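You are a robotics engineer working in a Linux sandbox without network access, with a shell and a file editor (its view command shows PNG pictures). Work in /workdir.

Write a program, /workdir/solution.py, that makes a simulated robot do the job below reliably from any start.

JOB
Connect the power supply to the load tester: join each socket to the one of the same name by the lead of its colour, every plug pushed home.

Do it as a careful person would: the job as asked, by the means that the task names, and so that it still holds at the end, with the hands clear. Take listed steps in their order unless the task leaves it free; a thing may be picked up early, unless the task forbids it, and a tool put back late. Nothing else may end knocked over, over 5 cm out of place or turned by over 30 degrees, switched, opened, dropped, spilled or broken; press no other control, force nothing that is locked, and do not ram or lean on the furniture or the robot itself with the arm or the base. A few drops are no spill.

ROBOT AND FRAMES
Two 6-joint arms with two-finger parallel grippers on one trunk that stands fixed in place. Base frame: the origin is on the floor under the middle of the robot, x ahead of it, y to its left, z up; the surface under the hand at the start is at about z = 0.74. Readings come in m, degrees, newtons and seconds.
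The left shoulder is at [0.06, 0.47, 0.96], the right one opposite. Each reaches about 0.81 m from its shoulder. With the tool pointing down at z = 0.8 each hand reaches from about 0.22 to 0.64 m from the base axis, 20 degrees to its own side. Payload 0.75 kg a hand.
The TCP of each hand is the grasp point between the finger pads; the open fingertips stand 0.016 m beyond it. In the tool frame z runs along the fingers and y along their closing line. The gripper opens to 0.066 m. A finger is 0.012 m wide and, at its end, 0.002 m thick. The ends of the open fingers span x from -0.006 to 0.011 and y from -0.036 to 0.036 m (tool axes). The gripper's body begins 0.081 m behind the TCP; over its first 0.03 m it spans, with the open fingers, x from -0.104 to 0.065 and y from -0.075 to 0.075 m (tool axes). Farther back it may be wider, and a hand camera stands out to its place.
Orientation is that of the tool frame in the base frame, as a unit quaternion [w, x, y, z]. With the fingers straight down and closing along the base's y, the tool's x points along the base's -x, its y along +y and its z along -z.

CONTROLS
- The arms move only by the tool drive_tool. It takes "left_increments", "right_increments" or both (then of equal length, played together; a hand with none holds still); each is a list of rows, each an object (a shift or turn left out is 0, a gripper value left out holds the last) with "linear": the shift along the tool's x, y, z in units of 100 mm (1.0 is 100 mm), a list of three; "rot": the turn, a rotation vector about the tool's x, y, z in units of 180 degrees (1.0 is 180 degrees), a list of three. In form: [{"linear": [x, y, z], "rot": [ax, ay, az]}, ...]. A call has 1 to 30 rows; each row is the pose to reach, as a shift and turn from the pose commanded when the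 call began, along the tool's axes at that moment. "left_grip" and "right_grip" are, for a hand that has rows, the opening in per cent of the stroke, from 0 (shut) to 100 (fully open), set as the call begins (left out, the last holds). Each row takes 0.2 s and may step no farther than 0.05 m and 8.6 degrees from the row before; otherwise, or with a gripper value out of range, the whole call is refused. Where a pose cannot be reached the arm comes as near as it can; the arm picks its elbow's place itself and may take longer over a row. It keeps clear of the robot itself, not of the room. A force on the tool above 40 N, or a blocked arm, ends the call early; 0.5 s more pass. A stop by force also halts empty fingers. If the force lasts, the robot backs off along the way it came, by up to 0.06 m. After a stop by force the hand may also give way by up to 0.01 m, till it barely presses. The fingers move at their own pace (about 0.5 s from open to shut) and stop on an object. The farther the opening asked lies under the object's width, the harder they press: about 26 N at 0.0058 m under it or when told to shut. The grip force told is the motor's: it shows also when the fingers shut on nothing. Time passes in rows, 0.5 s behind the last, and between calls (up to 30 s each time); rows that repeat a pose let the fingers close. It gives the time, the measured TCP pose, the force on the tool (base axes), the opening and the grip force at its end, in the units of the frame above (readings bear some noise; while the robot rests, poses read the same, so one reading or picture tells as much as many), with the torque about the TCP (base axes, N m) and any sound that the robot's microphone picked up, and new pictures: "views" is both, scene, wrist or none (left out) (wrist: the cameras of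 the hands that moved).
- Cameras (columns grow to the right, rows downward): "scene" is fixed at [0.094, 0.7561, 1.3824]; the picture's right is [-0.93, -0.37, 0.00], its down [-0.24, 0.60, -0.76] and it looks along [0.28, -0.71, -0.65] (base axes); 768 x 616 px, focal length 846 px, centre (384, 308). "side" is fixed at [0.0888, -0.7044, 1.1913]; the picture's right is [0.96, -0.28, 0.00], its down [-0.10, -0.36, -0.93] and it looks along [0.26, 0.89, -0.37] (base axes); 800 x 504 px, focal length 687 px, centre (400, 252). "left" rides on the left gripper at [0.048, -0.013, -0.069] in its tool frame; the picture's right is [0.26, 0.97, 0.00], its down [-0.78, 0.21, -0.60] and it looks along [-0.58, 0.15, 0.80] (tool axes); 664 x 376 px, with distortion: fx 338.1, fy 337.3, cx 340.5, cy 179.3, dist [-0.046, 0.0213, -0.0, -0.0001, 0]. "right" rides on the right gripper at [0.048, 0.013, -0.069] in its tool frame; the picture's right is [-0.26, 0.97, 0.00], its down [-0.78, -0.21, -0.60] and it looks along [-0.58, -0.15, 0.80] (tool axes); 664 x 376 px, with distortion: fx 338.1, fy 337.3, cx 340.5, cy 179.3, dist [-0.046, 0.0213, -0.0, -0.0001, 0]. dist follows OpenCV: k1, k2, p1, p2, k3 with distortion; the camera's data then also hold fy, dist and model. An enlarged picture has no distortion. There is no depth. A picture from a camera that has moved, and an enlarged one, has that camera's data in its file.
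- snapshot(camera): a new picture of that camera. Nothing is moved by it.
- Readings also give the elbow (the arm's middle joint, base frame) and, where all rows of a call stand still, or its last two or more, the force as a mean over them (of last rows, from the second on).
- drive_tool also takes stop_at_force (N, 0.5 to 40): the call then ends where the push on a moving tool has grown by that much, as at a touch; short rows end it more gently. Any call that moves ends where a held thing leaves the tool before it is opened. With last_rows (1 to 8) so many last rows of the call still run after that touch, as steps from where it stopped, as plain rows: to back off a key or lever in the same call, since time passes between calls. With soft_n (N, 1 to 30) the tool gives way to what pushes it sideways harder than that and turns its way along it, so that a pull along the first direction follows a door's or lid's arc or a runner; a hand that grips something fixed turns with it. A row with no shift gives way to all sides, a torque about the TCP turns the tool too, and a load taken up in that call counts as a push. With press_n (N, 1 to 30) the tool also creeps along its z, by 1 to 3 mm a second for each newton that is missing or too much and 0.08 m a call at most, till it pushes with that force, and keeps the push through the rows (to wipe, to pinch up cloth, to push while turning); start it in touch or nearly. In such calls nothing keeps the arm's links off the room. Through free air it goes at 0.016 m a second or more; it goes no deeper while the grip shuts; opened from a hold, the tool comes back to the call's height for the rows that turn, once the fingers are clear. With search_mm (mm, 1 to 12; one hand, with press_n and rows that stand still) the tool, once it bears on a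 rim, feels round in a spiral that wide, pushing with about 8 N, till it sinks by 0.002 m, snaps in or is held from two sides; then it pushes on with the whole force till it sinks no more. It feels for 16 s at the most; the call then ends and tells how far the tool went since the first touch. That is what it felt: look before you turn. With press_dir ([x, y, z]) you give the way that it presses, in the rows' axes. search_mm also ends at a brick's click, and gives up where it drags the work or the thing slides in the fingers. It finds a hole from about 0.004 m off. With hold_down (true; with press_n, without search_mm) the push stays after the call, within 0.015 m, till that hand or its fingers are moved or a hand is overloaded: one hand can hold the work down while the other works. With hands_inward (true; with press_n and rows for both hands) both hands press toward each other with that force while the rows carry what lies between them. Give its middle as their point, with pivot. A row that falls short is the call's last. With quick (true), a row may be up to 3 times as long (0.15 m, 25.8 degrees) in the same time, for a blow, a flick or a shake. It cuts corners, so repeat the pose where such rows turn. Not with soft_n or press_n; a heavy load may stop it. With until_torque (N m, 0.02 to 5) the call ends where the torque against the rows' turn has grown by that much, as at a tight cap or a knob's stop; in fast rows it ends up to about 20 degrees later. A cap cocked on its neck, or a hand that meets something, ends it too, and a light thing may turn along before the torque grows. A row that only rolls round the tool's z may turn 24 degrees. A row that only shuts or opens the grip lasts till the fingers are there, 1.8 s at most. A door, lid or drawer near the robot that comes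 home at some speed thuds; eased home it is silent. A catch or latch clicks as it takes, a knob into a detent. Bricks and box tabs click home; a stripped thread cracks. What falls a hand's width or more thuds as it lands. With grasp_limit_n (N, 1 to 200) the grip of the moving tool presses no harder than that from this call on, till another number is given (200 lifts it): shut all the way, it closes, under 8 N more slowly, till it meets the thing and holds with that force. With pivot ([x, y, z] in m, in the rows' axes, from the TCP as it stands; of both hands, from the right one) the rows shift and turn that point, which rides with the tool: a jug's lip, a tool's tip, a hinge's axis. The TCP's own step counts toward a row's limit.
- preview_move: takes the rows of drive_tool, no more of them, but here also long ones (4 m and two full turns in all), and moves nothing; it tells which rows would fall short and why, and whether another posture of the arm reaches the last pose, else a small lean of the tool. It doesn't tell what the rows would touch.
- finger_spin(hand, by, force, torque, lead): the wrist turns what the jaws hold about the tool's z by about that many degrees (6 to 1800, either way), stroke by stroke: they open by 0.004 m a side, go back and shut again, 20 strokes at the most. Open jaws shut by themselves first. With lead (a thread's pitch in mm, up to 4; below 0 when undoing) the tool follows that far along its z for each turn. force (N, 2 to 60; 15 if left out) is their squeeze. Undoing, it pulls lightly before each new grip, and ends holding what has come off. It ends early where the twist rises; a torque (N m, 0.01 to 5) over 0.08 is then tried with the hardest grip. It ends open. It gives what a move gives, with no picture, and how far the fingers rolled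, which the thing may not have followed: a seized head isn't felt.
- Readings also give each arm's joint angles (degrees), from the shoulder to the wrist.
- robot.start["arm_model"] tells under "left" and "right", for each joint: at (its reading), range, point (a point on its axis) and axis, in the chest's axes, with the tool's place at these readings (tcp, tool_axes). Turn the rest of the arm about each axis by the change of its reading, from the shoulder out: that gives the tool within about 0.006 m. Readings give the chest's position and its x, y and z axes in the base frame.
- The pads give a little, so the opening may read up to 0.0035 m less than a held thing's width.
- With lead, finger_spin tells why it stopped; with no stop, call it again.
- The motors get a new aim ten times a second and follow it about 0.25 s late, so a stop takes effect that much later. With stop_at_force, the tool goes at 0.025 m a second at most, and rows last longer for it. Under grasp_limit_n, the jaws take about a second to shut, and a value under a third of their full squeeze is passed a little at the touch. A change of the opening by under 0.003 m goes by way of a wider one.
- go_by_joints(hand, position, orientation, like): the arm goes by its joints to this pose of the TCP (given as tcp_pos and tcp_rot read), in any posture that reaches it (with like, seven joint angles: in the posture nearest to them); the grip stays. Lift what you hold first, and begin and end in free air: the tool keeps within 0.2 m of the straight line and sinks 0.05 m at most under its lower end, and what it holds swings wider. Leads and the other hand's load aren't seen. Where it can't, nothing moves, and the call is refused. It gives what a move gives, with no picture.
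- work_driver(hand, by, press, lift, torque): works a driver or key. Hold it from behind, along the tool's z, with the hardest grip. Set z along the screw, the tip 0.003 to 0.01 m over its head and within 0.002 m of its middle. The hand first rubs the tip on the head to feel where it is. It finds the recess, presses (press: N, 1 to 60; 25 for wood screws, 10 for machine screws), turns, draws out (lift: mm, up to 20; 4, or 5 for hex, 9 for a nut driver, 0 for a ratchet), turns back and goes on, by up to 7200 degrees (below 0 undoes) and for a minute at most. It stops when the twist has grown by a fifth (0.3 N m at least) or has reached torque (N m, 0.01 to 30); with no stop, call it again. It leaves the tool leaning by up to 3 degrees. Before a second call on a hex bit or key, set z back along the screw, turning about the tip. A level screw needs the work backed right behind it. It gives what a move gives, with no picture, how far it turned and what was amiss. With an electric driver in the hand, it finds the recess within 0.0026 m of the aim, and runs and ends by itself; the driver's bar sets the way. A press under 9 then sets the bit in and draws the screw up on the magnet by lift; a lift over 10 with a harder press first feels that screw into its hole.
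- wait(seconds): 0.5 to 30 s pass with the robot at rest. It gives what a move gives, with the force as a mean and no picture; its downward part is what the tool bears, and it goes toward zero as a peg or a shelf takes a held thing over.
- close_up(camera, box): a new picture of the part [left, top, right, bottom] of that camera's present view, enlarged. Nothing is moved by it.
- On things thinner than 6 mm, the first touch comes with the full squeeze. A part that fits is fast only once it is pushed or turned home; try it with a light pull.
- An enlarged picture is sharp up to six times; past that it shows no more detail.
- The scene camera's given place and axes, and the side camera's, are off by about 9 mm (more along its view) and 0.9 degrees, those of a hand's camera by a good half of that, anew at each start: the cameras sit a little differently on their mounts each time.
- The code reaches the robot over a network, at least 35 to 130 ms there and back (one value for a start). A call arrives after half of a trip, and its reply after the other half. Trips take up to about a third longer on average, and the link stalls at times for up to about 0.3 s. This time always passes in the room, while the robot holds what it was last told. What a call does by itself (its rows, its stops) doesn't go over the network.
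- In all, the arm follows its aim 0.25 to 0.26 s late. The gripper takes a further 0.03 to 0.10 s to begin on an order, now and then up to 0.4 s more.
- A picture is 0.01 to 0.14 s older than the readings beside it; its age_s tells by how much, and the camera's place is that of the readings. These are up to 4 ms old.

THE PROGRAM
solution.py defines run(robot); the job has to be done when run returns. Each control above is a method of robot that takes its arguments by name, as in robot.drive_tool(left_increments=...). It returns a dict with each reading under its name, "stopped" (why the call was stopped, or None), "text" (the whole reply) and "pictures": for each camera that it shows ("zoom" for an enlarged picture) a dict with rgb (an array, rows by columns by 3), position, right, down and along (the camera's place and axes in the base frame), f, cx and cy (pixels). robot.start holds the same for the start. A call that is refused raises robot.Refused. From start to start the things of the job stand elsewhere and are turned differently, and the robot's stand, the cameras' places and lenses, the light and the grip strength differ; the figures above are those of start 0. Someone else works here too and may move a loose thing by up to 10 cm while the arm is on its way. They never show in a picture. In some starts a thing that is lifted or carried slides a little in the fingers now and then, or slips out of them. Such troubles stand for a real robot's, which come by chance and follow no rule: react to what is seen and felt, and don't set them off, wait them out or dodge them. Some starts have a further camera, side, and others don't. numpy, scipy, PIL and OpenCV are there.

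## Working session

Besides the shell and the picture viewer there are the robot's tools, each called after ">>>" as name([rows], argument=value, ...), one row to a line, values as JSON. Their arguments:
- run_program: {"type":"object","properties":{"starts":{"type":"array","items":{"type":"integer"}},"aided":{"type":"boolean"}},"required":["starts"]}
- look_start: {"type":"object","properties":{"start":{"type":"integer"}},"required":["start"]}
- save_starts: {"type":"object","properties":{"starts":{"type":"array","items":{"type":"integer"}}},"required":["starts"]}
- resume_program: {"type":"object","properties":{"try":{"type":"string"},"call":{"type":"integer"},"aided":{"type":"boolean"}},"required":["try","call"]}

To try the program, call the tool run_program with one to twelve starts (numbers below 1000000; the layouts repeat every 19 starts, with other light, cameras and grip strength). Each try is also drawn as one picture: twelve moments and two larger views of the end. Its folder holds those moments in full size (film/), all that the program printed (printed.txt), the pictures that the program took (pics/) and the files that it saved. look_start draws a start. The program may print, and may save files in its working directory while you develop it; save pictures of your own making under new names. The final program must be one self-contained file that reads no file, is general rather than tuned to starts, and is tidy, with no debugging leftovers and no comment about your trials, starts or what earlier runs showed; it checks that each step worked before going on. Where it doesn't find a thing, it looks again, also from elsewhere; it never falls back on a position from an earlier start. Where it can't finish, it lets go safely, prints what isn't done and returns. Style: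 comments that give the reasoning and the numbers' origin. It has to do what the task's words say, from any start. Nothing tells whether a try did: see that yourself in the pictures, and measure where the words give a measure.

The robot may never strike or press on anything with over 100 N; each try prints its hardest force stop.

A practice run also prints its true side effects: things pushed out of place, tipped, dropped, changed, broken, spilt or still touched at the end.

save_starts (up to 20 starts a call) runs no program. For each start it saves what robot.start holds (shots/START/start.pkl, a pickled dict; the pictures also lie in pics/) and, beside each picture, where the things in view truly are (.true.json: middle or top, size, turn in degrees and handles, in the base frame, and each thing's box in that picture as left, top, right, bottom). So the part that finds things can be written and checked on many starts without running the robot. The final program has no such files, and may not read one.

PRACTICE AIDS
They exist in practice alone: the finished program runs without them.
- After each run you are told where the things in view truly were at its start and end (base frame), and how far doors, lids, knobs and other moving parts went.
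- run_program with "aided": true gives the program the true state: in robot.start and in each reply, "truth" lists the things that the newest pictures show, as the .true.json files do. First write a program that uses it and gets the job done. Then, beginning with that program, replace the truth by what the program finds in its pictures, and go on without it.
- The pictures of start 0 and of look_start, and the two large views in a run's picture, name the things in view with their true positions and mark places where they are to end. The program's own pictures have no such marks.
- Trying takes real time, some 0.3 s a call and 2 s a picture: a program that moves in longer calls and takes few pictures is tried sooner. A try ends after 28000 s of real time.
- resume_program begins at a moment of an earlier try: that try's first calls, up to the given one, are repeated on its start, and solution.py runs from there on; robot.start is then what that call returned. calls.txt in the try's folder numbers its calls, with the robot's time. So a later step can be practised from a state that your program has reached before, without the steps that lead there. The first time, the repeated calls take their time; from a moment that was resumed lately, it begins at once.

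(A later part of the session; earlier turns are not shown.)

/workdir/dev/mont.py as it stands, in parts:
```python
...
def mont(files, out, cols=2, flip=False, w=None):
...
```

>>> run_program(starts=[1005,1007,1013,1015,1016,1019,1020,1021,1022,1024,1025,1028], aided=true)

```text
start 1005: the program ran to its end; ended at 789 s after 361 calls; force stops 0; side effects: none; picture: runs/043_start1005/film.png
truly, at the start (base frame, m): orange test lead middle [0.228, -0.103, 0.744]; orange block plug middle [0.218, 0.118, 0.746], turned -3.0 degrees; orange block plug middle [0.24, -0.323, 0.746], turned 178.0 degrees; blue test lead middle [0.277, -0.05, 0.745]; blue block plug middle [0.296, 0.166, 0.746], turned 5.0 degrees; blue block plug middle [0.201, -0.255, 0.747], turned 153.0 degrees; red test lead middle [0.334, -0.11, 0.744]; red block plug middle [0.317, 0.11, 0.746], turned 6.0 degrees; red block plug middle [0.363, -0.329, 0.746], turned -167.0 degrees; yellow test lead middle [0.378, -0.02, 0.744]; yellow block plug middle [0.384, 0.201, 0.746], turned -3.0 degrees; yellow block plug middle [0.386, -0.241, 0.746], turned -176.0 degrees; green test lead middle [0.436, -0.089, 0.744]; green block plug middle [0.411, 0.131, 0.746], turned 6.0 degrees; green block plug middle [0.46, -0.308, 0.746], turned -174.0 degrees; one key cap middle [0.5, 0.388, 0.754], turned -90.0 degrees
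truly, at the end (base frame, m): orange test lead middle [0.352, 0.032, 0.756]; orange block plug middle [0.457, 0.141, 0.767], turned -90.0 degrees; orange block plug middle [0.457, -0.077, 0.768], turned -90.0 degrees; blue test lead middle [0.362, -0.046, 0.753]; blue block plug middle [0.457, 0.089, 0.766], turned -90.0 degrees; blue block plug middle [0.457, -0.181, 0.768], turned -90.0 degrees; red test lead middle [0.378, -0.117, 0.754]; red block plug middle [0.457, 0.043, 0.766], turned -89.0 degrees; red block plug middle [0.457, -0.276, 0.768], turned -91.0 degrees; yellow test lead middle [0.356, -0.011, 0.772]; yellow block plug middle [0.457, 0.109, 0.802], turned -90.0 degrees; yellow block plug middle [0.457, -0.133, 0.767], turned -90.0 degrees; green test lead middle [0.37, -0.08, 0.767]; green block plug middle [0.457, 0.065, 0.801], turned -89.0 degrees; green block plug middle [0.457, -0.227, 0.768], turned -90.0 degrees; one key cap middle [0.5, 0.388, 0.754], turned -90.0 degrees
Setback: the right hand has no proper hold on the orange lead.
Setback: the right hand has no proper hold on the yellow lead.
All ten plugs are home.
r>@21 b>@40 g>@60 y>@80 r@99 b@136 g@177 o>@216 o@233 DROPo1/2.2 !245 HOIST o@259 y@297 DROPy1/2.1 !310 y@320 t 789.0

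start 1007: the program ran to its end; ended at 931 s after 403 calls; force stops 0; side effects: none; picture: runs/043_start1007/film.png
truly, at the start (base frame, m): orange test lead middle [0.228, 0.101, 0.744]; orange block plug middle [0.236, 0.322, 0.746], turned -2.0 degrees; orange block plug middle [0.22, -0.12, 0.746], turned 178.0 degrees; blue test lead middle [0.322, 0.131, 0.744]; blue block plug middle [0.37, 0.347, 0.746], turned -13.0 degrees; blue block plug middle [0.274, -0.084, 0.746], turned 167.0 degrees; red test lead middle [0.341, 0.033, 0.746]; red block plug middle [0.312, 0.251, 0.747], turned 11.0 degrees; red block plug middle [0.354, -0.188, 0.746], turned -178.0 degrees; yellow test lead middle [0.451, 0.016, 0.744]; yellow block plug middle [0.457, 0.237, 0.746], turned -1.0 degrees; yellow block plug middle [0.432, -0.204, 0.746], turned 172.0 degrees; green test lead middle [0.44, 0.098, 0.746]; green block plug middle [0.43, 0.319, 0.746], turned 0.0 degrees; green block plug middle [0.458, -0.122, 0.747], turned -175.0 degrees
truly, at the end (base frame, m): orange test lead middle [0.351, 0.182, 0.759]; orange block plug middle [0.457, 0.291, 0.766], turned -90.0 degrees; orange block plug middle [0.457, 0.073, 0.769], turned -90.0 degrees; blue test lead middle [0.362, 0.104, 0.753]; blue block plug middle [0.457, 0.239, 0.766], turned -90.0 degrees; blue block plug middle [0.457, -0.031, 0.768], turned -90.0 degrees; red test lead middle [0.378, 0.033, 0.755]; red block plug middle [0.457, 0.193, 0.766], turned -89.0 degrees; red block plug middle [0.457, -0.127, 0.768], turned -90.0 degrees; yellow test lead middle [0.356, 0.139, 0.772]; yellow block plug middle [0.457, 0.259, 0.802], turned -90.0 degrees; yellow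 block plug middle [0.457, 0.017, 0.768], turned -90.0 degrees; green test lead middle [0.369, 0.07, 0.768]; green block plug middle [0.457, 0.215, 0.802], turned -89.0 degrees; green block plug middle [0.457, -0.077, 0.768], turned -90.0 degrees; one key cap middle [0.5, 0.538, 0.754], turned -90.0 degrees
Setback: the left hand has no proper hold on the orange lead.
Setback: the right hand has no proper hold on the yellow lead.
All ten plugs are home.
r>@21 b>@37 g>@54 g>@72 y>@90 r@109 b@147 g@185 o>@223 o@239 o+@269 DROPo1/1.1 !282 o+@287 y@315 DROPy1/2.2 !330 HOIST y>@345 y@363 t 931.0

start 1013: the program ran to its end; ended at 924 s after 396 calls; force stops 0; side effects: none; picture: runs/043_start1013/film.png
truly, at the start (base frame, m): orange test lead middle [0.236, -0.06, 0.744]; orange block plug middle [0.247, 0.16, 0.746], turned -3.0 degrees; orange block plug middle [0.224, -0.281, 0.746], turned 177.0 degrees; blue test lead middle [0.266, -0.124, 0.744]; blue block plug middle [0.278, 0.097, 0.746], turned -3.0 degrees; blue block plug middle [0.254, -0.344, 0.746], turned 177.0 degrees; red test lead middle [0.452, 0.039, 0.744]; red block plug middle [0.434, 0.258, 0.746], turned 13.0 degrees; red block plug middle [0.439, -0.181, 0.746], turned 176.0 degrees; yellow test lead middle [0.36, -0.101, 0.744]; yellow block plug middle [0.367, 0.12, 0.746], turned -2.0 degrees; yellow block plug middle [0.353, -0.322, 0.746], turned 178.0 degrees; green test lead middle [0.414, -0.114, 0.744]; green block plug middle [0.389, 0.105, 0.746], turned 13.0 degrees; green block plug middle [0.419, -0.335, 0.746], turned -179.0 degrees; one key cap middle [0.5, 0.388, 0.754], turned -90.0 degrees
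truly, at the end (base frame, m): orange test lead middle [0.352, 0.031, 0.756]; orange block plug middle [0.457, 0.141, 0.767], turned -90.0 degrees; orange block plug middle [0.457, -0.077, 0.769], turned -90.0 degrees; blue test lead middle [0.361, -0.045, 0.753]; blue block plug middle [0.457, 0.089, 0.766], turned -90.0 degrees; blue block plug middle [0.456, -0.181, 0.767], turned -91.0 degrees; red test lead middle [0.379, -0.117, 0.754]; red block plug middle [0.457, 0.043, 0.766], turned -90.0 degrees; red block plug middle [0.457, -0.277, 0.768], turned -90.0 degrees; yellow test lead middle [0.356, -0.011, 0.771]; yellow block plug middle [0.457, 0.109, 0.802], turned -90.0 degrees; yellow block plug middle [0.457, -0.133, 0.769], turned -90.0 degrees; green test lead middle [0.369, -0.081, 0.768]; green block plug middle [0.457, 0.064, 0.802], turned -88.0 degrees; green block plug middle [0.457, -0.227, 0.768], turned -90.0 degrees; one key cap middle [0.5, 0.388, 0.754], turned -90.0 degrees
Setback: stopped in row 4 (left hand): the held thing left the tool; the commanded pose is now the measured one.
Setback: the right hand has no proper hold on the orange lead.
Setback: the right hand has no proper hold on the yellow lead.
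All ten plugs are home.
g>@21 r>@38 r@57 b@95 y>@130 g@149 o>@189 !195 o>@207 o@223 DROPo1/2.2 !235 HOIST y>@250 o>@269 HOIST o@289 y@329 DROPy1/2.2 !342 HOIST y@356 t 924.1

start 1015: the program ran to its end; ended at 719 s after 331 calls; force stops 0; side effects: none; picture: runs/043_start1015/film.png
truly, at the start (base frame, m): orange test lead middle [0.275, 0.0, 0.744]; orange block plug middle [0.259, 0.22, 0.746], turned 4.0 degrees; orange block plug middle [0.29, -0.221, 0.746], turned -176.0 degrees; blue test lead middle [0.346, 0.128, 0.744]; blue block plug middle [0.372, 0.348, 0.746], turned -7.0 degrees; blue block plug middle [0.32, -0.091, 0.746], turned 173.0 degrees; red test lead middle [0.384, -0.017, 0.744]; red block plug middle [0.376, 0.203, 0.746], turned 2.0 degrees; red block plug middle [0.393, -0.238, 0.746], turned -178.0 degrees; yellow test lead middle [0.414, 0.055, 0.744]; yellow block plug middle [0.411, 0.276, 0.746], turned 1.0 degrees; yellow block plug middle [0.417, -0.166, 0.746], turned -179.0 degrees; green test lead middle [0.5, 0.099, 0.744]; green block plug middle [0.489, 0.319, 0.746], turned 9.0 degrees; green block plug middle [0.49, -0.122, 0.746], turned 176.0 degrees
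truly, at the end (base frame, m): orange test lead middle [0.401, 0.133, 0.757]; orange block plug middle [0.507, 0.241, 0.766], turned -90.0 degrees; orange block plug middle [0.507, 0.023, 0.769], turned -90.0 degrees; blue test lead middle [0.412, 0.054, 0.752]; blue block plug middle [0.507, 0.189, 0.766], turned -89.0 degrees; blue block plug middle [0.507, -0.081, 0.767], turned -90.0 degrees; red test lead middle [0.427, -0.017, 0.759]; red block plug middle [0.507, 0.143, 0.766], turned -90.0 degrees; red block plug middle [0.507, -0.177, 0.768], turned -91.0 degrees; yellow test lead middle [0.406, 0.09, 0.771]; yellow block plug middle [0.507, 0.209, 0.802], turned -90.0 degrees; yellow block plug middle [0.507, -0.033, 0.768], turned -90.0 degrees; green test lead middle [0.419, 0.02, 0.768]; green block plug middle [0.507, 0.165, 0.802], turned -89.0 degrees; green block plug middle [0.507, -0.127, 0.768], turned -91.0 degrees; one key cap middle [0.55, 0.488, 0.754], turned -90.0 degrees
Setback: the left hand has no proper hold on the orange lead.
Setback: the right hand has no proper hold on the yellow lead.
All ten plugs are home.
g>@21 b@40 y>@79 r@101 g@141 o@182 o+@212 DROPo1/1.2 !225 o+@230 y@260 DROPy1/2.2 !275 HOIST y@290 t 718.7

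start 1016: the program ran to its end; ended at 757 s after 328 calls; force stops 0; side effects: none; picture: runs/043_start1016/film.png
truly, at the start (base frame, m): orange test lead middle [0.247, 0.028, 0.744]; orange block plug middle [0.245, 0.249, 0.746], turned 0.0 degrees; orange block plug middle [0.249, -0.193, 0.746], turned -180.0 degrees; blue test lead middle [0.278, 0.106, 0.744]; blue block plug middle [0.269, 0.327, 0.746], turned 2.0 degrees; blue block plug middle [0.288, -0.114, 0.746], turned -178.0 degrees; red test lead middle [0.325, -0.024, 0.744]; red block plug middle [0.343, 0.196, 0.746], turned -5.0 degrees; red block plug middle [0.306, -0.244, 0.746], turned 175.0 degrees; yellow test lead middle [0.391, 0.127, 0.744]; yellow block plug middle [0.405, 0.348, 0.746], turned -4.0 degrees; yellow block plug middle [0.385, -0.094, 0.746], turned 178.0 degrees; green test lead middle [0.411, -0.003, 0.744]; green block plug middle [0.419, 0.218, 0.747], turned 86.0 degrees; green block plug middle [0.419, -0.223, 0.747], turned 92.0 degrees
truly, at the end (base frame, m): orange test lead middle [0.352, 0.132, 0.755]; orange block plug middle [0.457, 0.241, 0.766], turned -90.0 degrees; orange block plug middle [0.457, 0.023, 0.769], turned -90.0 degrees; blue test lead middle [0.361, 0.054, 0.758]; blue block plug middle [0.457, 0.189, 0.766], turned -90.0 degrees; blue block plug middle [0.457, -0.081, 0.768], turned -91.0 degrees; red test lead middle [0.377, -0.017, 0.764]; red block plug middle [0.457, 0.143, 0.766], turned -89.0 degrees; red block plug middle [0.457, -0.177, 0.768], turned -90.0 degrees; yellow test lead middle [0.356, 0.089, 0.772]; yellow block plug middle [0.457, 0.209, 0.802], turned -90.0 degrees; yellow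 block plug middle [0.457, -0.033, 0.768], turned -90.0 degrees; green test lead middle [0.369, 0.019, 0.777]; green block plug middle [0.457, 0.165, 0.802], turned -48.0 degrees; green block plug middle [0.457, -0.127, 0.768], turned 39.0 degrees; one key cap middle [0.5, 0.488, 0.754], turned -90.0 degrees
Setback: the right hand has no proper hold on the red lead.
Setback: the right hand has no proper hold on the green lead.
All ten plugs are home.
r>@21 y>@38 o>@55 g>@73 o@92 b@130 y@165 r@203 DROPr1/2.1 !215 r@227 g@262 DROPg1/2.2 !274 HOIST g@289 t 757.0

start 1019: the program ran to its end; ended at 1865 s after 678 calls; force stops 0; side effects: none; picture: runs/043_start1019/film.png
truly, at the start (base frame, m): orange test lead middle [0.273, 0.053, 0.744]; orange block plug middle [0.284, 0.274, 0.746], turned -3.0 degrees; orange block plug middle [0.261, -0.167, 0.746], turned 177.0 degrees; blue test lead middle [0.373, 0.124, 0.744]; blue block plug middle [0.383, 0.344, 0.746], turned -3.0 degrees; blue block plug middle [0.369, -0.097, 0.746], turned -179.0 degrees; red test lead middle [0.351, 0.029, 0.744]; red block plug middle [0.362, 0.25, 0.746], turned -2.0 degrees; red block plug middle [0.348, -0.192, 0.746], turned -177.0 degrees; yellow test lead middle [0.51, 0.163, 0.744]; yellow block plug middle [0.515, 0.384, 0.746], turned -1.0 degrees; yellow block plug middle [0.505, -0.058, 0.746], turned 179.0 degrees; green test lead middle [0.448, 0.097, 0.744]; green block plug middle [0.452, 0.318, 0.746], turned -1.0 degrees; green block plug middle [0.444, -0.124, 0.746], turned 179.0 degrees
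truly, at the end (base frame, m): orange test lead middle [0.401, 0.182, 0.759]; orange block plug middle [0.507, 0.291, 0.767], turned -90.0 degrees; orange block plug middle [0.507, 0.073, 0.769], turned -90.0 degrees; blue test lead middle [0.425, 0.107, 0.752]; blue block plug middle [0.507, 0.238, 0.766], turned -88.0 degrees; blue block plug middle [0.491, -0.055, 0.748], turned -105.0 degrees; red test lead middle [0.429, 0.033, 0.752]; red block plug middle [0.507, 0.193, 0.766], turned -89.0 degrees; red block plug middle [0.507, -0.127, 0.768], turned -91.0 degrees; yellow test lead middle [0.405, 0.134, 0.778]; yellow block plug middle [0.507, 0.259, 0.802], turned -90.0 degrees; yellow block plug middle [0.503, 0.014, 0.765], turned -82.0 degrees; green test lead middle [0.417, 0.074, 0.764]; green block plug middle [0.507, 0.214, 0.802], turned -88.0 degrees; green block plug middle [0.505, -0.075, 0.766], turned -96.0 degrees; one key cap middle [0.55, 0.538, 0.754], turned -90.0 degrees
Setback: the left hand has no proper hold on the orange lead.
Setback: the left hand has no proper hold on the orange lead.
Setback: stopped in row 5 (left hand): the arm was blocked; the commanded pose is now the measured one.
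Setback: the left hand has no proper hold on the yellow lead.
Setback: the blue lead is not where it was.
Setback: the blue lead is not where it was.
Setback: the blue lead is not where it was.
Setback: the blue lead is not where it was.
Setback: the blue lead is not where it was.
Setback: the blue lead is not where it was.
Setback: the right arm cannot reach.
Setback: the blue lead is not where it was.
Setback: the blue lead is not where it was.
Setback: the blue lead is not where it was.
Setback: the blue lead is not where it was.
Setback: the blue lead is not where it was.
Setback: the blue lead is not where it was.
Setback: the blue lead is not where it was.
Setback: the blue lead is not where it was.
Setback: the blue lead is not where it was.
Setback: the blue lead is not where it was.
Setback: something holds the left hand back.
Setback: the blue lead is not where it was.
Setback: there is no way to take hold of the blue lead.
Setback: there is no way to take hold of the blue lead.
Setback: there is no way to take hold of the blue lead.
Not seen to be home: blue at the tester
g>@20 r>@40 y>@57 r@74 b@112 g@147 o@185 o+@216 DROPo1/1.2 !227 o+@232 !241 o+@247 !258 o+@268 y@296 y+@341 DROPy1/1.2 !354 b+@367 !370 b+>@376 !379 b+>@385 !388 b+>@394 !397 b+@409 !412 b+@424 !427 b+@439 !443 b+@456 !459 b+@471 !474 b+>@486 !489 b+>@501 !504 b+@516 !519 b+>@531 !534 b+@546 !549 b+>@561 !564 b+>@576 !579 b+>@591 !594 y+@606 !617 y+@629 b+>@658 !661 b+>@667 !667 b+>@672 !672 b+>@677 !677 TIMECAP t 1865.0

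start 1020: the program ran to its end; ended at 864 s after 385 calls; force stops 0; side effects: none; picture: runs/043_start1020/film.png
truly, at the start (base frame, m): orange test lead middle [0.247, -0.085, 0.744]; orange block plug middle [0.258, 0.135, 0.746], turned -3.0 degrees; orange block plug middle [0.236, -0.306, 0.746], turned 177.0 degrees; blue test lead middle [0.408, 0.025, 0.747]; blue block plug middle [0.371, 0.243, 0.746], turned 8.0 degrees; blue block plug middle [0.454, -0.191, 0.747], turned -167.0 degrees; red test lead middle [0.346, -0.059, 0.744]; red block plug middle [0.336, 0.162, 0.746], turned 4.0 degrees; red block plug middle [0.363, -0.279, 0.746], turned -174.0 degrees; yellow test lead middle [0.428, 0.066, 0.744]; yellow block plug middle [0.476, 0.282, 0.746], turned -10.0 degrees; yellow block plug middle [0.375, -0.148, 0.746], turned 167.0 degrees; green test lead middle [0.419, -0.05, 0.746]; green block plug middle [0.367, 0.162, 0.747], turned 111.0 degrees; green block plug middle [0.425, -0.27, 0.747], turned -92.0 degrees
truly, at the end (base frame, m): orange test lead middle [0.352, 0.081, 0.756]; orange block plug middle [0.457, 0.191, 0.767], turned -90.0 degrees; orange block plug middle [0.457, -0.027, 0.768], turned -90.0 degrees; blue test lead middle [0.362, 0.005, 0.753]; blue block plug middle [0.457, 0.139, 0.766], turned -91.0 degrees; blue block plug middle [0.457, -0.131, 0.768], turned -90.0 degrees; red test lead middle [0.376, -0.068, 0.758]; red block plug middle [0.457, 0.092, 0.766], turned -88.0 degrees; red block plug middle [0.457, -0.227, 0.767], turned -91.0 degrees; yellow test lead middle [0.356, 0.038, 0.773]; yellow block plug middle [0.457, 0.159, 0.802], turned -89.0 degrees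; yellow block plug middle [0.457, -0.083, 0.768], turned -90.0 degrees; green test lead middle [0.369, -0.031, 0.769]; green block plug middle [0.457, 0.115, 0.802], turned -153.0 degrees; green block plug middle [0.457, -0.177, 0.768], turned -62.0 degrees; one key cap middle [0.5, 0.438, 0.754], turned -90.0 degrees
Setback: the right hand has no proper hold on the orange lead.
Setback: the right hand has no proper hold on the yellow lead.
All ten plugs are home.
g>@19 b>@39 g>@57 y>@78 b>@102 b@120 r@160 g@199 o>@240 o@256 DROPo1/2.2 !267 HOIST o@282 y@321 DROPy1/2.1 !336 y@346 t 863.5

start 1021: the program ran to its end; ended at 801 s after 350 calls; force stops 0; side effects: none; picture: runs/043_start1021/film.png
truly, at the start (base frame, m): orange test lead middle [0.29, 0.06, 0.744]; orange block plug middle [0.296, 0.281, 0.746], turned -2.0 degrees; orange block plug middle [0.284, -0.16, 0.746], turned 178.0 degrees; blue test lead middle [0.357, 0.086, 0.744]; blue block plug middle [0.354, 0.307, 0.746], turned 1.0 degrees; blue block plug middle [0.36, -0.134, 0.746], turned -179.0 degrees; red test lead middle [0.374, -0.003, 0.745]; red block plug middle [0.337, 0.214, 0.747], turned 17.0 degrees; red block plug middle [0.395, -0.223, 0.746], turned -174.0 degrees; yellow test lead middle [0.416, 0.089, 0.744]; yellow block plug middle [0.4, 0.309, 0.746], turned 6.0 degrees; yellow block plug middle [0.444, -0.13, 0.746], turned -167.0 degrees; green test lead middle [0.485, 0.044, 0.744]; green block plug middle [0.461, 0.263, 0.746], turned 6.0 degrees; green block plug middle [0.508, -0.176, 0.746], turned -174.0 degrees
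truly, at the end (base frame, m): orange test lead middle [0.401, 0.132, 0.755]; orange block plug middle [0.507, 0.241, 0.767], turned -90.0 degrees; orange block plug middle [0.507, 0.023, 0.768], turned -90.0 degrees; blue test lead middle [0.412, 0.054, 0.753]; blue block plug middle [0.507, 0.189, 0.766], turned -90.0 degrees; blue block plug middle [0.507, -0.081, 0.768], turned -91.0 degrees; red test lead middle [0.427, -0.016, 0.761]; red block plug middle [0.507, 0.143, 0.766], turned -90.0 degrees; red block plug middle [0.507, -0.177, 0.768], turned -90.0 degrees; yellow test lead middle [0.407, 0.089, 0.769]; yellow block plug middle [0.507, 0.209, 0.802], turned -90.0 degrees; yellow block plug middle [0.507, -0.033, 0.768], turned -90.0 degrees; green test lead middle [0.419, 0.019, 0.773]; green block plug middle [0.507, 0.165, 0.802], turned -90.0 degrees; green block plug middle [0.507, -0.127, 0.768], turned -90.0 degrees; one key cap middle [0.55, 0.488, 0.754], turned -90.0 degrees
Setback: stopped in row 8 (left hand): the held thing left the tool; the commanded pose is now the measured one.
Setback: the right hand has no proper hold on the red lead.
Setback: the right hand has no proper hold on the green lead.
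All ten plugs are home.
o>@19 r>@35 g>@52 b@69 !79 b@91 o@126 o+@155 y@181 r@220 DROPr1/2.2 !230 HOIST r@245 g@281 DROPg1/2.2 !293 HOIST g@308 t 801.1

start 1022: the program ran to its end; ended at 1440 s after 470 calls; force stops 0; side effects: none; picture: runs/043_start1022/film.png
truly, at the start (base frame, m): orange test lead middle [0.228, 0.118, 0.744]; orange block plug middle [0.234, 0.339, 0.746], turned -2.0 degrees; orange block plug middle [0.222, -0.103, 0.746], turned 178.0 degrees; blue test lead middle [0.321, 0.217, 0.744]; blue block plug middle [0.332, 0.438, 0.746], turned -4.0 degrees; blue block plug middle [0.316, -0.004, 0.746], turned -179.0 degrees; red test lead middle [0.305, 0.077, 0.744]; red block plug middle [0.321, 0.297, 0.752], turned -6.0 degrees; red block plug middle [0.293, -0.144, 0.746], turned 176.0 degrees; yellow test lead middle [0.428, 0.144, 0.746]; yellow block plug middle [0.458, 0.361, 0.746], turned -2.0 degrees; yellow block plug middle [0.363, -0.066, 0.747], turned 157.0 degrees; green test lead middle [0.413, 0.084, 0.744]; green block plug middle [0.391, 0.304, 0.746], turned 4.0 degrees; green block plug middle [0.428, -0.136, 0.746], turned -178.0 degrees; five key cap middle [0.542, 0.588, 0.754], turned -90.0 degrees
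truly, at the end (base frame, m): orange test lead middle [0.351, 0.232, 0.758]; orange block plug middle [0.457, 0.341, 0.766], turned -90.0 degrees; orange block plug middle [0.457, 0.123, 0.768], turned -90.0 degrees; blue test lead middle [0.395, 0.139, 0.767]; blue block plug middle [0.457, 0.289, 0.766], turned -89.0 degrees; blue block plug middle [0.496, -0.001, 0.807], turned -92.0 degrees; red test lead middle [0.379, 0.084, 0.753]; red block plug middle [0.457, 0.243, 0.766], turned -90.0 degrees; red block plug middle [0.457, -0.077, 0.768], turned -91.0 degrees; yellow test lead middle [0.356, 0.189, 0.773]; yellow block plug middle [0.457, 0.309, 0.802], turned -90.0 degrees; yellow block plug middle [0.457, 0.067, 0.769], turned -90.0 degrees; green test lead middle [0.37, 0.12, 0.766]; green block plug middle [0.457, 0.265, 0.802], turned -90.0 degrees; green block plug middle [0.457, -0.027, 0.768], turned -90.0 degrees; key drying rack middle [0.546, 0.63, 0.746], turned -90.0 degrees
Setback: the left hand has no proper hold on the orange lead.
Setback: the left hand has no proper hold on the yellow lead.
Setback: there is no way to take hold of the blue lead.
Setback: there is no way to take hold of the blue lead.
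Setback: there is no way to take hold of the blue lead.
Setback: there is no way to take hold of the blue lead.
Setback: there is no way to take hold of the blue lead.
Setback: there is no way to take hold of the blue lead.
Setback: there is no way to take hold of the blue lead.
Setback: there is no way to take hold of the blue lead.
Setback: there is no way to take hold of the blue lead.
Setback: there is no way to take hold of the blue lead.
Setback: there is no way to take hold of the blue lead.
Setback: there is no way to take hold of the blue lead.
Setback: there is no way to take hold of the blue lead.
Setback: there is no way to take hold of the blue lead.
Setback: there is no way to take hold of the blue lead.
Setback: there is no way to take hold of the blue lead.
Setback: there is no way to take hold of the blue lead.
Setback: there is no way to take hold of the blue lead.
Setback: there is no way to take hold of the blue lead.
Setback: there is no way to take hold of the blue lead.
Setback: there is no way to take hold of the blue lead.
Setback: there is no way to take hold of the blue lead.
Setback: there is no way to take hold of the blue lead.
Setback: there is no way to take hold of the blue lead.
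Setback: there is no way to take hold of the blue lead.
Not seen to be home: blue at the tester
y>@21 g>@39 r>@58 y>@78 r@96 b@134 g@173 o>@215 o@233 o+@266 DROPo1/1.1 !276 o+@281 y@308 y+@343 DROPy1/1.2 !357 y+@362 b+>@397 !397 b+>@400 !400 b+>@403 !403 b+>@406 !406 b+>@409 !409 b+>@412 !412 b+>@415 !415 b+>@418 !418 b+>@421 !421 b+>@424 !424 b+>@427 !427 b+>@430 !430 b+>@433 !433 b+>@436 !436 b+>@439 !439 b+>@442 !442 b+>@445 !445 b+>@448 !448 b+@451 !451 b+@454 !454 b+@457 !457 b+@460 !460 b+@463 !463 b+@466 !466 b+@469 !469 t 1439.7

start 1024: the program ran to its end; ended at 756 s after 336 calls; force stops 0; side effects: none; picture: runs/043_start1024/film.png
truly, at the start (base frame, m): orange test lead middle [0.228, -0.103, 0.744]; orange block plug middle [0.218, 0.118, 0.746], turned -3.0 degrees; orange block plug middle [0.24, -0.323, 0.746], turned 178.0 degrees; blue test lead middle [0.277, -0.05, 0.745]; blue block plug middle [0.296, 0.166, 0.746], turned 5.0 degrees; blue block plug middle [0.201, -0.255, 0.747], turned 153.0 degrees; red test lead middle [0.334, -0.11, 0.744]; red block plug middle [0.317, 0.11, 0.746], turned 6.0 degrees; red block plug middle [0.363, -0.329, 0.746], turned -167.0 degrees; yellow test lead middle [0.378, -0.02, 0.744]; yellow block plug middle [0.384, 0.201, 0.746], turned -3.0 degrees; yellow block plug middle [0.386, -0.241, 0.746], turned -176.0 degrees; green test lead middle [0.436, -0.089, 0.744]; green block plug middle [0.411, 0.131, 0.746], turned 6.0 degrees; green block plug middle [0.46, -0.308, 0.746], turned -174.0 degrees; one key cap middle [0.5, 0.388, 0.754], turned -90.0 degrees
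truly, at the end (base frame, m): orange test lead middle [0.351, 0.032, 0.755]; orange block plug middle [0.457, 0.141, 0.767], turned -90.0 degrees; orange block plug middle [0.457, -0.077, 0.768], turned -90.0 degrees; blue test lead middle [0.362, -0.046, 0.754]; blue block plug middle [0.457, 0.089, 0.766], turned -90.0 degrees; blue block plug middle [0.457, -0.181, 0.768], turned -90.0 degrees; red test lead middle [0.377, -0.117, 0.761]; red block plug middle [0.457, 0.043, 0.766], turned -88.0 degrees; red block plug middle [0.457, -0.277, 0.768], turned -91.0 degrees; yellow test lead middle [0.357, -0.011, 0.769]; yellow block plug middle [0.457, 0.109, 0.802], turned -89.0 degrees; yellow block plug middle [0.457, -0.133, 0.768], turned -90.0 degrees; green test lead middle [0.369, -0.081, 0.772]; green block plug middle [0.457, 0.065, 0.802], turned -90.0 degrees; green block plug middle [0.457, -0.227, 0.768], turned -90.0 degrees; one key cap middle [0.5, 0.388, 0.754], turned -90.0 degrees
Setback: the right hand has no proper hold on the red lead.
Setback: the right hand has no proper hold on the green lead.
All ten plugs are home.
b>@21 r>@37 g>@56 b@72 o>@111 o@127 y@166 r@207 DROPr1/2.2 !219 HOIST r@233 g@270 DROPg1/2.2 !285 HOIST g@299 t 756.1

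start 1025: the program ran to its end; ended at 687 s after 309 calls; force stops 0; side effects: none; picture: runs/043_start1025/film.png
truly, at the start (base frame, m): orange test lead middle [0.3, -0.086, 0.744]; orange block plug middle [0.309, 0.134, 0.746], turned -2.0 degrees; orange block plug middle [0.291, -0.307, 0.746], turned 178.0 degrees; blue test lead middle [0.331, 0.053, 0.744]; blue block plug middle [0.354, 0.273, 0.746], turned -6.0 degrees; blue block plug middle [0.309, -0.167, 0.746], turned 174.0 degrees; red test lead middle [0.393, -0.086, 0.744]; red block plug middle [0.378, 0.135, 0.746], turned 4.0 degrees; red block plug middle [0.408, -0.306, 0.746], turned -176.0 degrees; yellow test lead middle [0.427, 0.026, 0.744]; yellow block plug middle [0.434, 0.247, 0.746], turned -2.0 degrees; yellow block plug middle [0.419, -0.195, 0.746], turned 178.0 degrees; green test lead middle [0.486, -0.082, 0.744]; green block plug middle [0.494, 0.139, 0.746], turned -2.0 degrees; green block plug middle [0.477, -0.303, 0.746], turned 178.0 degrees
truly, at the end (base frame, m): orange test lead middle [0.401, 0.082, 0.76]; orange block plug middle [0.507, 0.191, 0.767], turned -90.0 degrees; orange block plug middle [0.507, -0.027, 0.768], turned -90.0 degrees; blue test lead middle [0.412, 0.004, 0.753]; blue block plug middle [0.507, 0.139, 0.766], turned -90.0 degrees; blue block plug middle [0.507, -0.131, 0.768], turned -90.0 degrees; red test lead middle [0.427, -0.067, 0.759]; red block plug middle [0.507, 0.093, 0.766], turned -89.0 degrees; red block plug middle [0.507, -0.227, 0.768], turned -90.0 degrees; yellow test lead middle [0.406, 0.039, 0.774]; yellow block plug middle [0.507, 0.159, 0.802], turned -90.0 degrees; yellow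 block plug middle [0.507, -0.083, 0.768], turned -90.0 degrees; green test lead middle [0.42, -0.03, 0.769]; green block plug middle [0.507, 0.115, 0.802], turned -90.0 degrees; green block plug middle [0.507, -0.177, 0.768], turned -91.0 degrees; one key cap middle [0.55, 0.438, 0.754], turned -90.0 degrees
Setback: the right hand has no proper hold on the orange lead.
Setback: the right hand has no proper hold on the yellow lead.
All ten plugs are home.
y>@21 b>@39 g>@55 b@73 r@111 g@150 o@188 DROPo1/2.1 !198 o@208 y@247 DROPy1/2.1 !260 y@270 t 687.1

start 1028: the program ran to its end; ended at 763 s after 357 calls; force stops 0; side effects: none; picture: runs/043_start1028/film.png
truly, at the start (base frame, m): orange test lead middle [0.281, 0.045, 0.744]; orange block plug middle [0.271, 0.266, 0.746], turned 3.0 degrees; orange block plug middle [0.292, -0.175, 0.746], turned -177.0 degrees; blue test lead middle [0.404, 0.138, 0.744]; blue block plug middle [0.453, 0.353, 0.747], turned -12.0 degrees; blue block plug middle [0.357, -0.078, 0.75], turned 168.0 degrees; red test lead middle [0.354, -0.028, 0.744]; red block plug middle [0.375, 0.192, 0.746], turned -6.0 degrees; red block plug middle [0.335, -0.248, 0.746], turned 174.0 degrees; yellow test lead middle [0.504, -0.025, 0.744]; yellow block plug middle [0.505, 0.196, 0.746], turned 1.0 degrees; yellow block plug middle [0.499, -0.246, 0.746], turned 179.0 degrees; green test lead middle [0.471, 0.092, 0.744]; green block plug middle [0.489, 0.313, 0.746], turned -5.0 degrees; green block plug middle [0.452, -0.128, 0.746], turned 175.0 degrees
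truly, at the end (base frame, m): orange test lead middle [0.401, 0.132, 0.761]; orange block plug middle [0.507, 0.241, 0.767], turned -90.0 degrees; orange block plug middle [0.507, 0.023, 0.768], turned -90.0 degrees; blue test lead middle [0.412, 0.054, 0.753]; blue block plug middle [0.507, 0.189, 0.766], turned -89.0 degrees; blue block plug middle [0.507, -0.081, 0.768], turned -90.0 degrees; red test lead middle [0.427, -0.017, 0.759]; red block plug middle [0.507, 0.143, 0.766], turned -90.0 degrees; red block plug middle [0.507, -0.177, 0.768], turned -90.0 degrees; yellow test lead middle [0.406, 0.088, 0.774]; yellow block plug middle [0.507, 0.209, 0.802], turned -90.0 degrees; yellow block plug middle [0.507, -0.033, 0.768], turned -90.0 degrees; green test lead middle [0.419, 0.02, 0.769]; green block plug middle [0.507, 0.165, 0.801], turned -89.0 degrees; green block plug middle [0.507, -0.127, 0.768], turned -90.0 degrees; one key cap middle [0.55, 0.488, 0.754], turned -90.0 degrees
Setback: the left hand has no proper hold on the orange lead.
Setback: stopped in row 8 (right hand): the held thing left the tool; the commanded pose is now the measured one.
All ten plugs are home.
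o>@21 b>@41 y>@59 g>@77 b@98 r@134 g@174 o@214 o+@247 DROPo1/1.2 !260 o+@265 y@293 !304 y@316 t 762.7
```

```bash
cd /workdir && for s in 1019 1022; do echo == $s; n=$(grep -n "DROP yellow" runs/043_start$s/log.txt | cut -d: -f1); sed -n "$((n-(s==1019?75:12))),$((n+(s==1019?25:62)))p" runs/043_start$s/log.txt | grep -v "^EDGE" | grep -v "drive$" | cut -c1-170; ls runs/043_start$s | grep chart | tr '\n' ' ' | cut -c1-300; done; cat dev/mont.py
```

```text
== 1019
inspect ('yellow', 0) 61 98 1.0 [-0.9  0.1  0.1  0.1  0.1 -0.3]
inspect ('blue', 1) 15 93 1.0 [-9.2 -2.6  0.   0.   0.1  5.9]
inspect ('green', 1) 61 63 1.0 [-0.9  0.1  0.2  0.1  0.  -2.1]
inspect ('orange', 1) 17 19 0.22 [ 0.4  0.2  0.   0.   0.  -0.7]
inspect ('red', 1) 58 58 0.67 [-1.4  0.7  0.1 -0.3  0.1 -1. ]
#334 t=None snaps ['right'] taken: 
inspect ('blue', 1) 14 109 0.33 [-12.5   1.1  -0.1  -0.1  -0.   -1.1]
inspect ('green', 1) 58 70 1.0 [-1.2  0.2  0.2  0.2  0.2 -1.7]
inspect ('orange', 1) 76 78 0.67 [-0.4  0.5  0.8  0.5  0.8 -0.3]
inspect ('red', 1) 64 93 1.0 [-1.8  0.9  0.1 -0.1  0.2 -1.9]
#336 t=None snaps ['right'] taken: 
inspect ('blue', 1) 22 105 0.02 [ -2.5   6.5   0.   -0.2   0.  -13.4]
inspect ('green', 1) 56 63 1.0 [-1.   0.4  0.2  0.1  0.1 -2.4]
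inspect ('orange', 1) 70 83 1.0 [ 0.1  0.3  0.5  0.   0.4 -0.9]
inspect ('red', 1) 51 52 0.56 [-1.4  1.   0.1 -0.5  0.1 -1.5]
GAPS {'b0': 0.3, 'g0': 0.5, 'g1': 0.3, 'o0': 0.2, 'o1': 0.2, 'r0': 0.2, 'r1': 0.9, 'y0': 0.1} {('blue', 1)}
#337 t=745.2 drive ['right', 'left']
#338 t=747.2 drive ['right', 'left']
#339 t=749.5 drive ['right', 'left']
  plug left yellow [487.5 250.4 746.5] 0.25 17 85 113
  plug left yellow [492.1 251.4 746.6] 0.22 17 81 109
  plug left yellow [493.7 252.  746.5] 0.22 19 80 109
  plug left yellow [501.7 253.6 746.5] 0.29 20 69 107
  plug left yellow [506.9 256.6 746.5] 0.33 15 61 109
  plug left yellow [521.8 266.  746. ] 0.05 13 28 104
  plug right blue [499.  -46.9 746.3] 0.34 31 95 95
  plug right yellow [336.1 -74.7 746.8] 0.91 100 102 102
  plug right blue [497.8 -46.  746.5] 0.28 41 101 101
  plug right yellow [335.6 -75.3 746.2] 0.9 74 74 80
#341 t=None snaps ['right'] taken: 
  plug right blue [514.5 -18.4 747.5] 0.46 36 42 93
  plug left blue [499.4 230.3 782.5] 0.44 26 57 95
  plug right blue [489.1 -46.4 758.4] 0.27 31 95 95
  plug right blue [476.6 -45.8 774.2] -0.36 49 113 113
  plug right blue [466.6 -48.  782.4] 0.31 48 94 94
  plug left blue [497.8 236.3 782.5] 0.63 26 78 94
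  plug right blue [492.  -43.9 758.4] 0.06 37 95 95
  plug right blue [479.1 -46.5 770.4] 0.22 30 94 94
  plug right blue [470.4 -51.7 778.6] -0.07 78 99 100
  plug right blue [511.7 -23.9 759.3] 0.44 34 40 93
  plug right blue [503.7 -24.3 770.5] 0.51 6 56 72
  plug right blue [500.9 -28.9 782.5] 0.49 6 53 72
LEAD blue [True, False] [507.6 235.9 765.5  -0.6   0.    0. ] [543.1 -85.2 746.5 -53.6   0.    0. ]
LEAD yellow [True, True] [507.8 256.2 801.7  -0.6   0.    0. ] [336.1 -74.7 746.5 -82.7   0.    0. ]
PLAN y+ 7.23 y b> b None
#342 t=773.3 drive ['right', 'left']
inspect ('blue', 0) 49 56 1.0 [-1.  -0.4  0.1 -0.2  0.   2.3]
inspect ('orange', 0) 78 98 1.0 [-0.4  0.3  0.3  0.5  0.4 -0.5]
#343 t=776.9 drive ['right', 'left']
inspect ('blue', 0) 74 84 1.0 [-0.8 -0.6 -0.1 -0.1 -0.2  1.7]
inspect ('orange', 0) 77 89 1.0 [-0.   0.3 -0.  -0.2 -0.1 -0.4]
GAPS {'b0': 0.3, 'o0': 0.2} set()
TAKE left 0.09 plug [2. 0. 2.] (35, 0, 0)
#345 t=None snaps ['left'] taken: 
  plug left yellow [341.5 -94.7 736.2] 0.32 58 98 98
  plug left yellow [336.5 -72.6 748.3] 0.84 116 118 118
refit left 1 [-2.   0.6  1.7  0.4 -0.6  0.9]
#346 t=783.9 drive ['left']
  plug left yellow [336.  -72.2 748.1] 0.86 116 116 116
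  plug left yellow [336.  -72.2 748.1] 0.81 116 116 116
refit left 2 [-0.5 -0.5 -0.2  0.4 -0.   0.1]
down left [-0.2  0.   0.9  0.1 -0.1  0.1] [335.8 -70.9 745.4] [-2.2  1.9  1.8]
shut left 20.4 [-1.1 -0.3  0.3 -0.1  0.   0. ]
DROP yellow 1 2
SETBACK the left hand has no proper hold on the yellow lead
#357 t=804.6 drive ['right', 'left']
#358 t=806.7 drive ['right', 'left']
#359 t=808.7 drive ['right', 'left']
  plug left yellow [508.8 248.9 746.4] -0.17 16 35 105
  plug right blue [504.1 -42.5 746.3] 0.41 40 95 95
  plug right yellow [452.   -9.4 748.7] 0.71 77 106 106
  plug left yellow [508.3 245.2 746.6] 0.35 8 39 104
  plug right blue [502.2 -35.9 746.6] 0.26 25 95 81
  plug right yellow [452.   -9.5 746.4] 0.85 84 103 103
#361 t=None snaps ['right'] taken: 
  plug right yellow [479.4  28.8 746.5] 0.7 12 86 100
  plug left blue [499.5 231.8 782.5] 0.37 34 90 95
  plug right blue [497.6 -42.6 758.5] -0.28 34 110 110
  plug right blue [484.3 -41.9 770.5] -0.26 38 114 114
  plug right blue [465.6 -40.8 786.9] -0.19 63 112 111
  plug left blue [498.8 235.7 782.6] 0.61 29 80 95
  plug right blue [491.9 -42.  758.4] 0.12 44 105 104
  plug right blue [481.1 -44.5 770.6] 0.28 51 110 110
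  plug right blue [476.  -46.1 778. ] 0.75 83 97 94
chart_020.jpg chart_040.jpg chart_057.jpg chart_074.jpg chart_112.jpg chart_147.jpg chart_185.jpg chart_216.jpg chart_232.jpg chart_247.jpg chart_268.jpg chart_296.jpg chart_341.jpg chart_367.jpg chart_376.jpg chart_385.jpg chart_394.jpg chart_409.jpg chart_424.jpg chart_439.jpg chart_456.jpg chart_
== 1022
  plug left yellow [293.  -23.9 746.6] 0.88 116 116 116
refit left 2 [-0.5 -0.2 -0.  -0.  -0.1 -0.2]
down left [-0.7  0.1 -0.8 -0.  -0.3  0.3] [292.9 -22.2 745.7] [-1.6  1.8  0.6]
shut left 20.3 [ 0.5  0.6 -0.2  0.2 -0.1  0.2]
DROP yellow 1 2
SETBACK the left hand has no proper hold on the yellow lead
#360 t=810.7 drive ['right', 'left']
#361 t=813.0 drive ['right', 'left']
#362 t=815.2 drive ['right', 'left']
  plug left yellow [443.9 307.2 746.5] 0.37 18 104 104
  plug left yellow [464.7 310.2 746.6] 0.43 14 66 105
  plug right yellow [415.7  25.7 746.5] 0.15 22 122 122
  plug left yellow [464.  296.8 746.6] 0.36 11 53 103
  plug right yellow [410.7  23.4 746.4] 0.75 75 102 102
  plug right yellow [408.3  20.3 748.6] 0.39 55 102 103
LEAD yellow [True, True] [465.  305.1 801.9  -0.6   0.    0. ] [410.7  23.4 746.5 -46.2   0.    0. ]
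PLAN y+ 2.5 y None
#363 t=825.0 drive ['right', 'left']
inspect ('blue', 0) 45 52 1.0 [-0.6  0.1 -0.   0.1 -0.1  0.8]
inspect ('orange', 0) 79 93 1.0 [-0.8 -0.   0.3  0.4  0.3 -0.2]
#364 t=828.9 drive ['right', 'left']
inspect ('blue', 0) 66 84 1.0 [-0.7 -0.   0.   0.2  0.   0.2]
inspect ('orange', 0) 83 92 1.0 [-0.3  0.4 -0.1 -0.1 -0.2 -0.2]
GAPS {'b0': 0.1, 'o0': 0.1} set()
TAKE left 2.50 plug [2. 0. 2.] (24, 0, 0)
#366 t=None snaps ['left'] taken: 
  plug left yellow [409.1  26.6 748.5] 0.81 86 117 117
  plug left yellow [409.6  26.3 748. ] 0.81 81 117 117
refit left 2 [-3.7  1.1  2.2  1.6  6.2 -0.7]
#367 t=836.5 drive ['left']
  plug left yellow [408.5  27.1 748.9] 0.83 83 116 116
  plug left yellow [408.4  27.2 749. ] 0.81 83 116 116
refit left 2 [-0.8 -0.1  0.3  0.3  0.2 -0.1]
down left [ 0.6  0.4  0.5  0.  -0.1 -0.3] [407.1  29.4 746.5] [-2.6  2.2  0.3]
shut left 20.1 [ 0.2  1.8  0.8  0.2  0.1 -0.4]
#374 t=846.2 drive heard: pop
#377 t=851.7 drive ['left']
held left 73 90 [-0.5  0.  -1.   0.4 -1.9  0.3] tip [-1.7 -0.  -1.8] lean 22.2
socket 19 31 [ 0.1  1.2 -0.2  0.1  0.   0.1]
nose [-18.9  -1.1   0.5]
#378 t=853.2 drive ['left']
held left 71 90 [-0. -0.  0. -0. -0. -0.] tip [-1.7 -0.  -1.8] lean 22.1
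socket 21 36 [-1.1  0.8  0.5 -0.   0.2  0.3]
nose [-8.1 -0.4  1.1]
try yellow 1 0.4 2.0 [-1.9 -0.2  2.2]
push [7 0 0] [ 1.8 -0.2  1.3] [-8.4  0.8  0.8] False
push [9. 0. 0.] [ 3.8 -0.2  1.4] [-13.9   4.7   2.7] False
#383 t=860.9 drive heard: snap
chart_021.jpg chart_039.jpg chart_058.jpg chart_078.jpg chart_096.jpg chart_134.jpg chart_173.jpg chart_215.jpg chart_233.jpg chart_266.jpg chart_281.jpg chart_308.jpg chart_343.jpg chart_362.jpg chart_397.jpg chart_400.jpg chart_403.jpg chart_406.jpg chart_409.jpg chart_412.jpg chart_415.jpg chart_
import sys, cv2, numpy as np, glob
def mont(files, out, cols=2, flip=False, w=None):
    ims=[]
    for f in files:
        im=cv2.imread(f) if isinstance(f,str) else f
        if flip: im=np.ascontiguousarray(im[::-1,::-1])
        if w: im=cv2.resize(im,(w,int(im.shape[0]*w/im.shape[1])),interpolation=cv2.INTER_AREA)
        if isinstance(f,str): cv2.putText(im,f.split('/')[-1][:-4],(5,15),0,0.5,(255,0,255),1)
        ims.append(im)
    H=max(i.shape[0] for i in ims); W=max(i.shape[1] for i in ims)
    rows=(len(ims)+cols-1)//cols
    M=np.zeros((rows*H,cols*W,3),np.uint8)
    for k,i in enumerate(ims): M[k//cols*H:k//cols*H+i.shape[0],k%cols*W:k%cols*W+i.shape[1]]=i
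    cv2.imwrite(out,M)
if __name__=='__main__':
    d=sys.argv[1]; cols=int(sys.argv[2]); flip='f' in sys.argv[3]
    w=''.join(c for c in sys.argv[3] if c.isdigit())
    fs=[]
    for a in sys.argv[4:]: fs+=sorted(glob.glob(f'{d}/pics/{a}*.png'))
    mont(fs,'v/m.jpg',cols,flip,int(w) if w else None)
```

```bash
cd /workdir && d=runs/043_start1019; grep -n "heard\|^PLAN\|^TAKE\|SETBACK\|DROP\|^shut\|^down" $d/log.txt | awk -F: '$1>0' | sed -n '/PLAN o /,$p' | head -48 | cut -c1-150; sed -n 366,376p runs/043_start1022/calls.txt | cut -c1-200; python3 - <<'EOF'
import sys,glob; sys.path.insert(0,'dev')
from mont import mont
a='runs/043_start1019/'; b='runs/043_start1022/'
fs=[a+'chart_268.jpg',a+'chart_296.jpg',a+'chart_341.jpg',b+'chart_362.jpg']+sorted(glob.glob(b+'pics/367*left.png'))+[b+'chart_397.jpg']
mont(fs,'v/m.jpg',2,False,760)
EOF
```

```text
606:PLAN o 0.94 o y None
607:TAKE left 0.00 plug [2. 0. 2.] (24, 0, 0) right 0.11 plug [2. 0. 2.] (12, -6, 0)
639:down left [ 1.5 -0.1 -2.5  0.4  0.3  0.4] [283.9 266.7 745. ] [ 0.3 -1.  -2. ]
640:down right [ 0.6  0.1 -0.2  0.  -0.1  0.4] [ 253.9 -166.8  741.4] [0.7 1.  5.3]
642:shut left 40.8 [ 3.1 -0.2 -1.7  0.2 -0.3  0.2]
643:shut right 41.4 [ 0.1 -0.4 -0.2 -0.1  0.2  0.4]
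663:#204 t=459.5 drive heard: snap
691:PLAN o+ 0.7 o y None
692:TAKE left 0.00 plug [2. 0. 2.] (24, 0, 0)
706:down left [ 0.4 -0.1 -0.   0.1 -0.1  0.5] [294.1 -26.7 745.5] [-1.7  1.8  1.2]
708:shut left 40.7 [-1.  -0.1  0.1 -0.2  0.3  0.2]
712:DROP orange 1 2
713:#226 t=507.6 drive heard: thud
715:SETBACK the left hand has no proper hold on the orange lead
731:PLAN o+ 8.19 o y None
732:TAKE left 7.50 plug [2. 0. 2.] (24, 0, 0)
749:down left [ 0.1  0.7  0.5 -0.1  0.1 -0. ] [434.9   2.2 746.9] [-1.8  2.9 -0.1]
751:shut left 7.0 [-0.5  7.   0.4 -0.1  0.1  0.4]
752:SETBACK the left hand has no proper hold on the orange lead
771:PLAN o+ 6.65 o y None
772:TAKE left 5.95 plug [2. 0. 2.] (24, 0, 0)
790:down left [ 1.1 -0.2  1.7  0.1  0.1  0.1] [448.5 -28.6 744.8] [ 4.2 -5.2 -2.1]
792:shut left 40.9 [ 1.5  0.1  1.4  0.1 -0.3  0. ]
796:SETBACK stopped in row 5 (left hand): the arm was blocked; the commanded pose is now the measured one
833:PLAN o+ 6.19 o y None
834:TAKE left 5.60 plug [2. 0. 2.] (24, 0, 0)
850:down left [ 0.7 -0.4 -0.2  0.1  0.   0.1] [429.1  15.3 747.5] [ 0.7 -1.1 -2.2]
852:shut left 40.7 [-0.4  1.9 -2.7  0.1  0.3  0.1]
874:#288 t=646.0 drive heard: snap
884:#294 t=656.9 drive ['right', 'left'] heard: pop
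892:PLAN y 0.67 y None
900:TAKE left 0.32 plug [2. 0. 2.] (24, 0, 0) right 0.00 plug [2. 0. 2.] (24, 0, 0)
934:down left [ 0.3 -1.3 -0.8  0.2  0.4 -0.1] [334.6 252.9 744.5] [-1.   0.8  1. ]
935:down right [ 0.7  0.7 -1.9  0.  -0.1  0.2] [ 329.  -181.4  743.3] [ 0.  -0.6 -1.5]
937:shut left 20.3 [ 0.8  1.3 -0.4  0.3 -0.4  0. ]
938:shut right 20.4 [ 1.9 -0.6 -1.8  0.1  0.1 -0.1]
961:#321 t=713.0 drive heard: snap
1037:PLAN y+ 7.23 y b> b None
1045:TAKE left 0.09 plug [2. 0. 2.] (35, 0, 0)
1059:down left [-0.2  0.   0.9  0.1 -0.1  0.1] [335.8 -70.9 745.4] [-2.2  1.9  1.8]
1061:shut left 20.4 [-1.1 -0.3  0.3 -0.1  0.   0. ]
1065:DROP yellow 1 2
1068:SETBACK the left hand has no proper hold on the yellow lead
1104:PLAN b+ 2.6 b y None
1105:TAKE right 0.00 plug [2. 0. 2.] (24, 0, 0)
1115:SETBACK the blue lead is not where it was
1142:PLAN b+> 7.05 b> b y [507.6 235.9]
1143:TAKE right 3.46 cable [56.   0.   6.5] (20, 12, 0)
366 835.0 s snapshot
367 836.5 s drive_tool
368 837.7 s drive_tool
369 838.7 s drive_tool
370 839.7 s drive_tool
371 841.1 s drive_tool
372 842.5 s drive_tool
373 844.0 s drive_tool
374 846.2 s drive_tool
375 848.4 s drive_tool
376 850.5 s drive_tool
```

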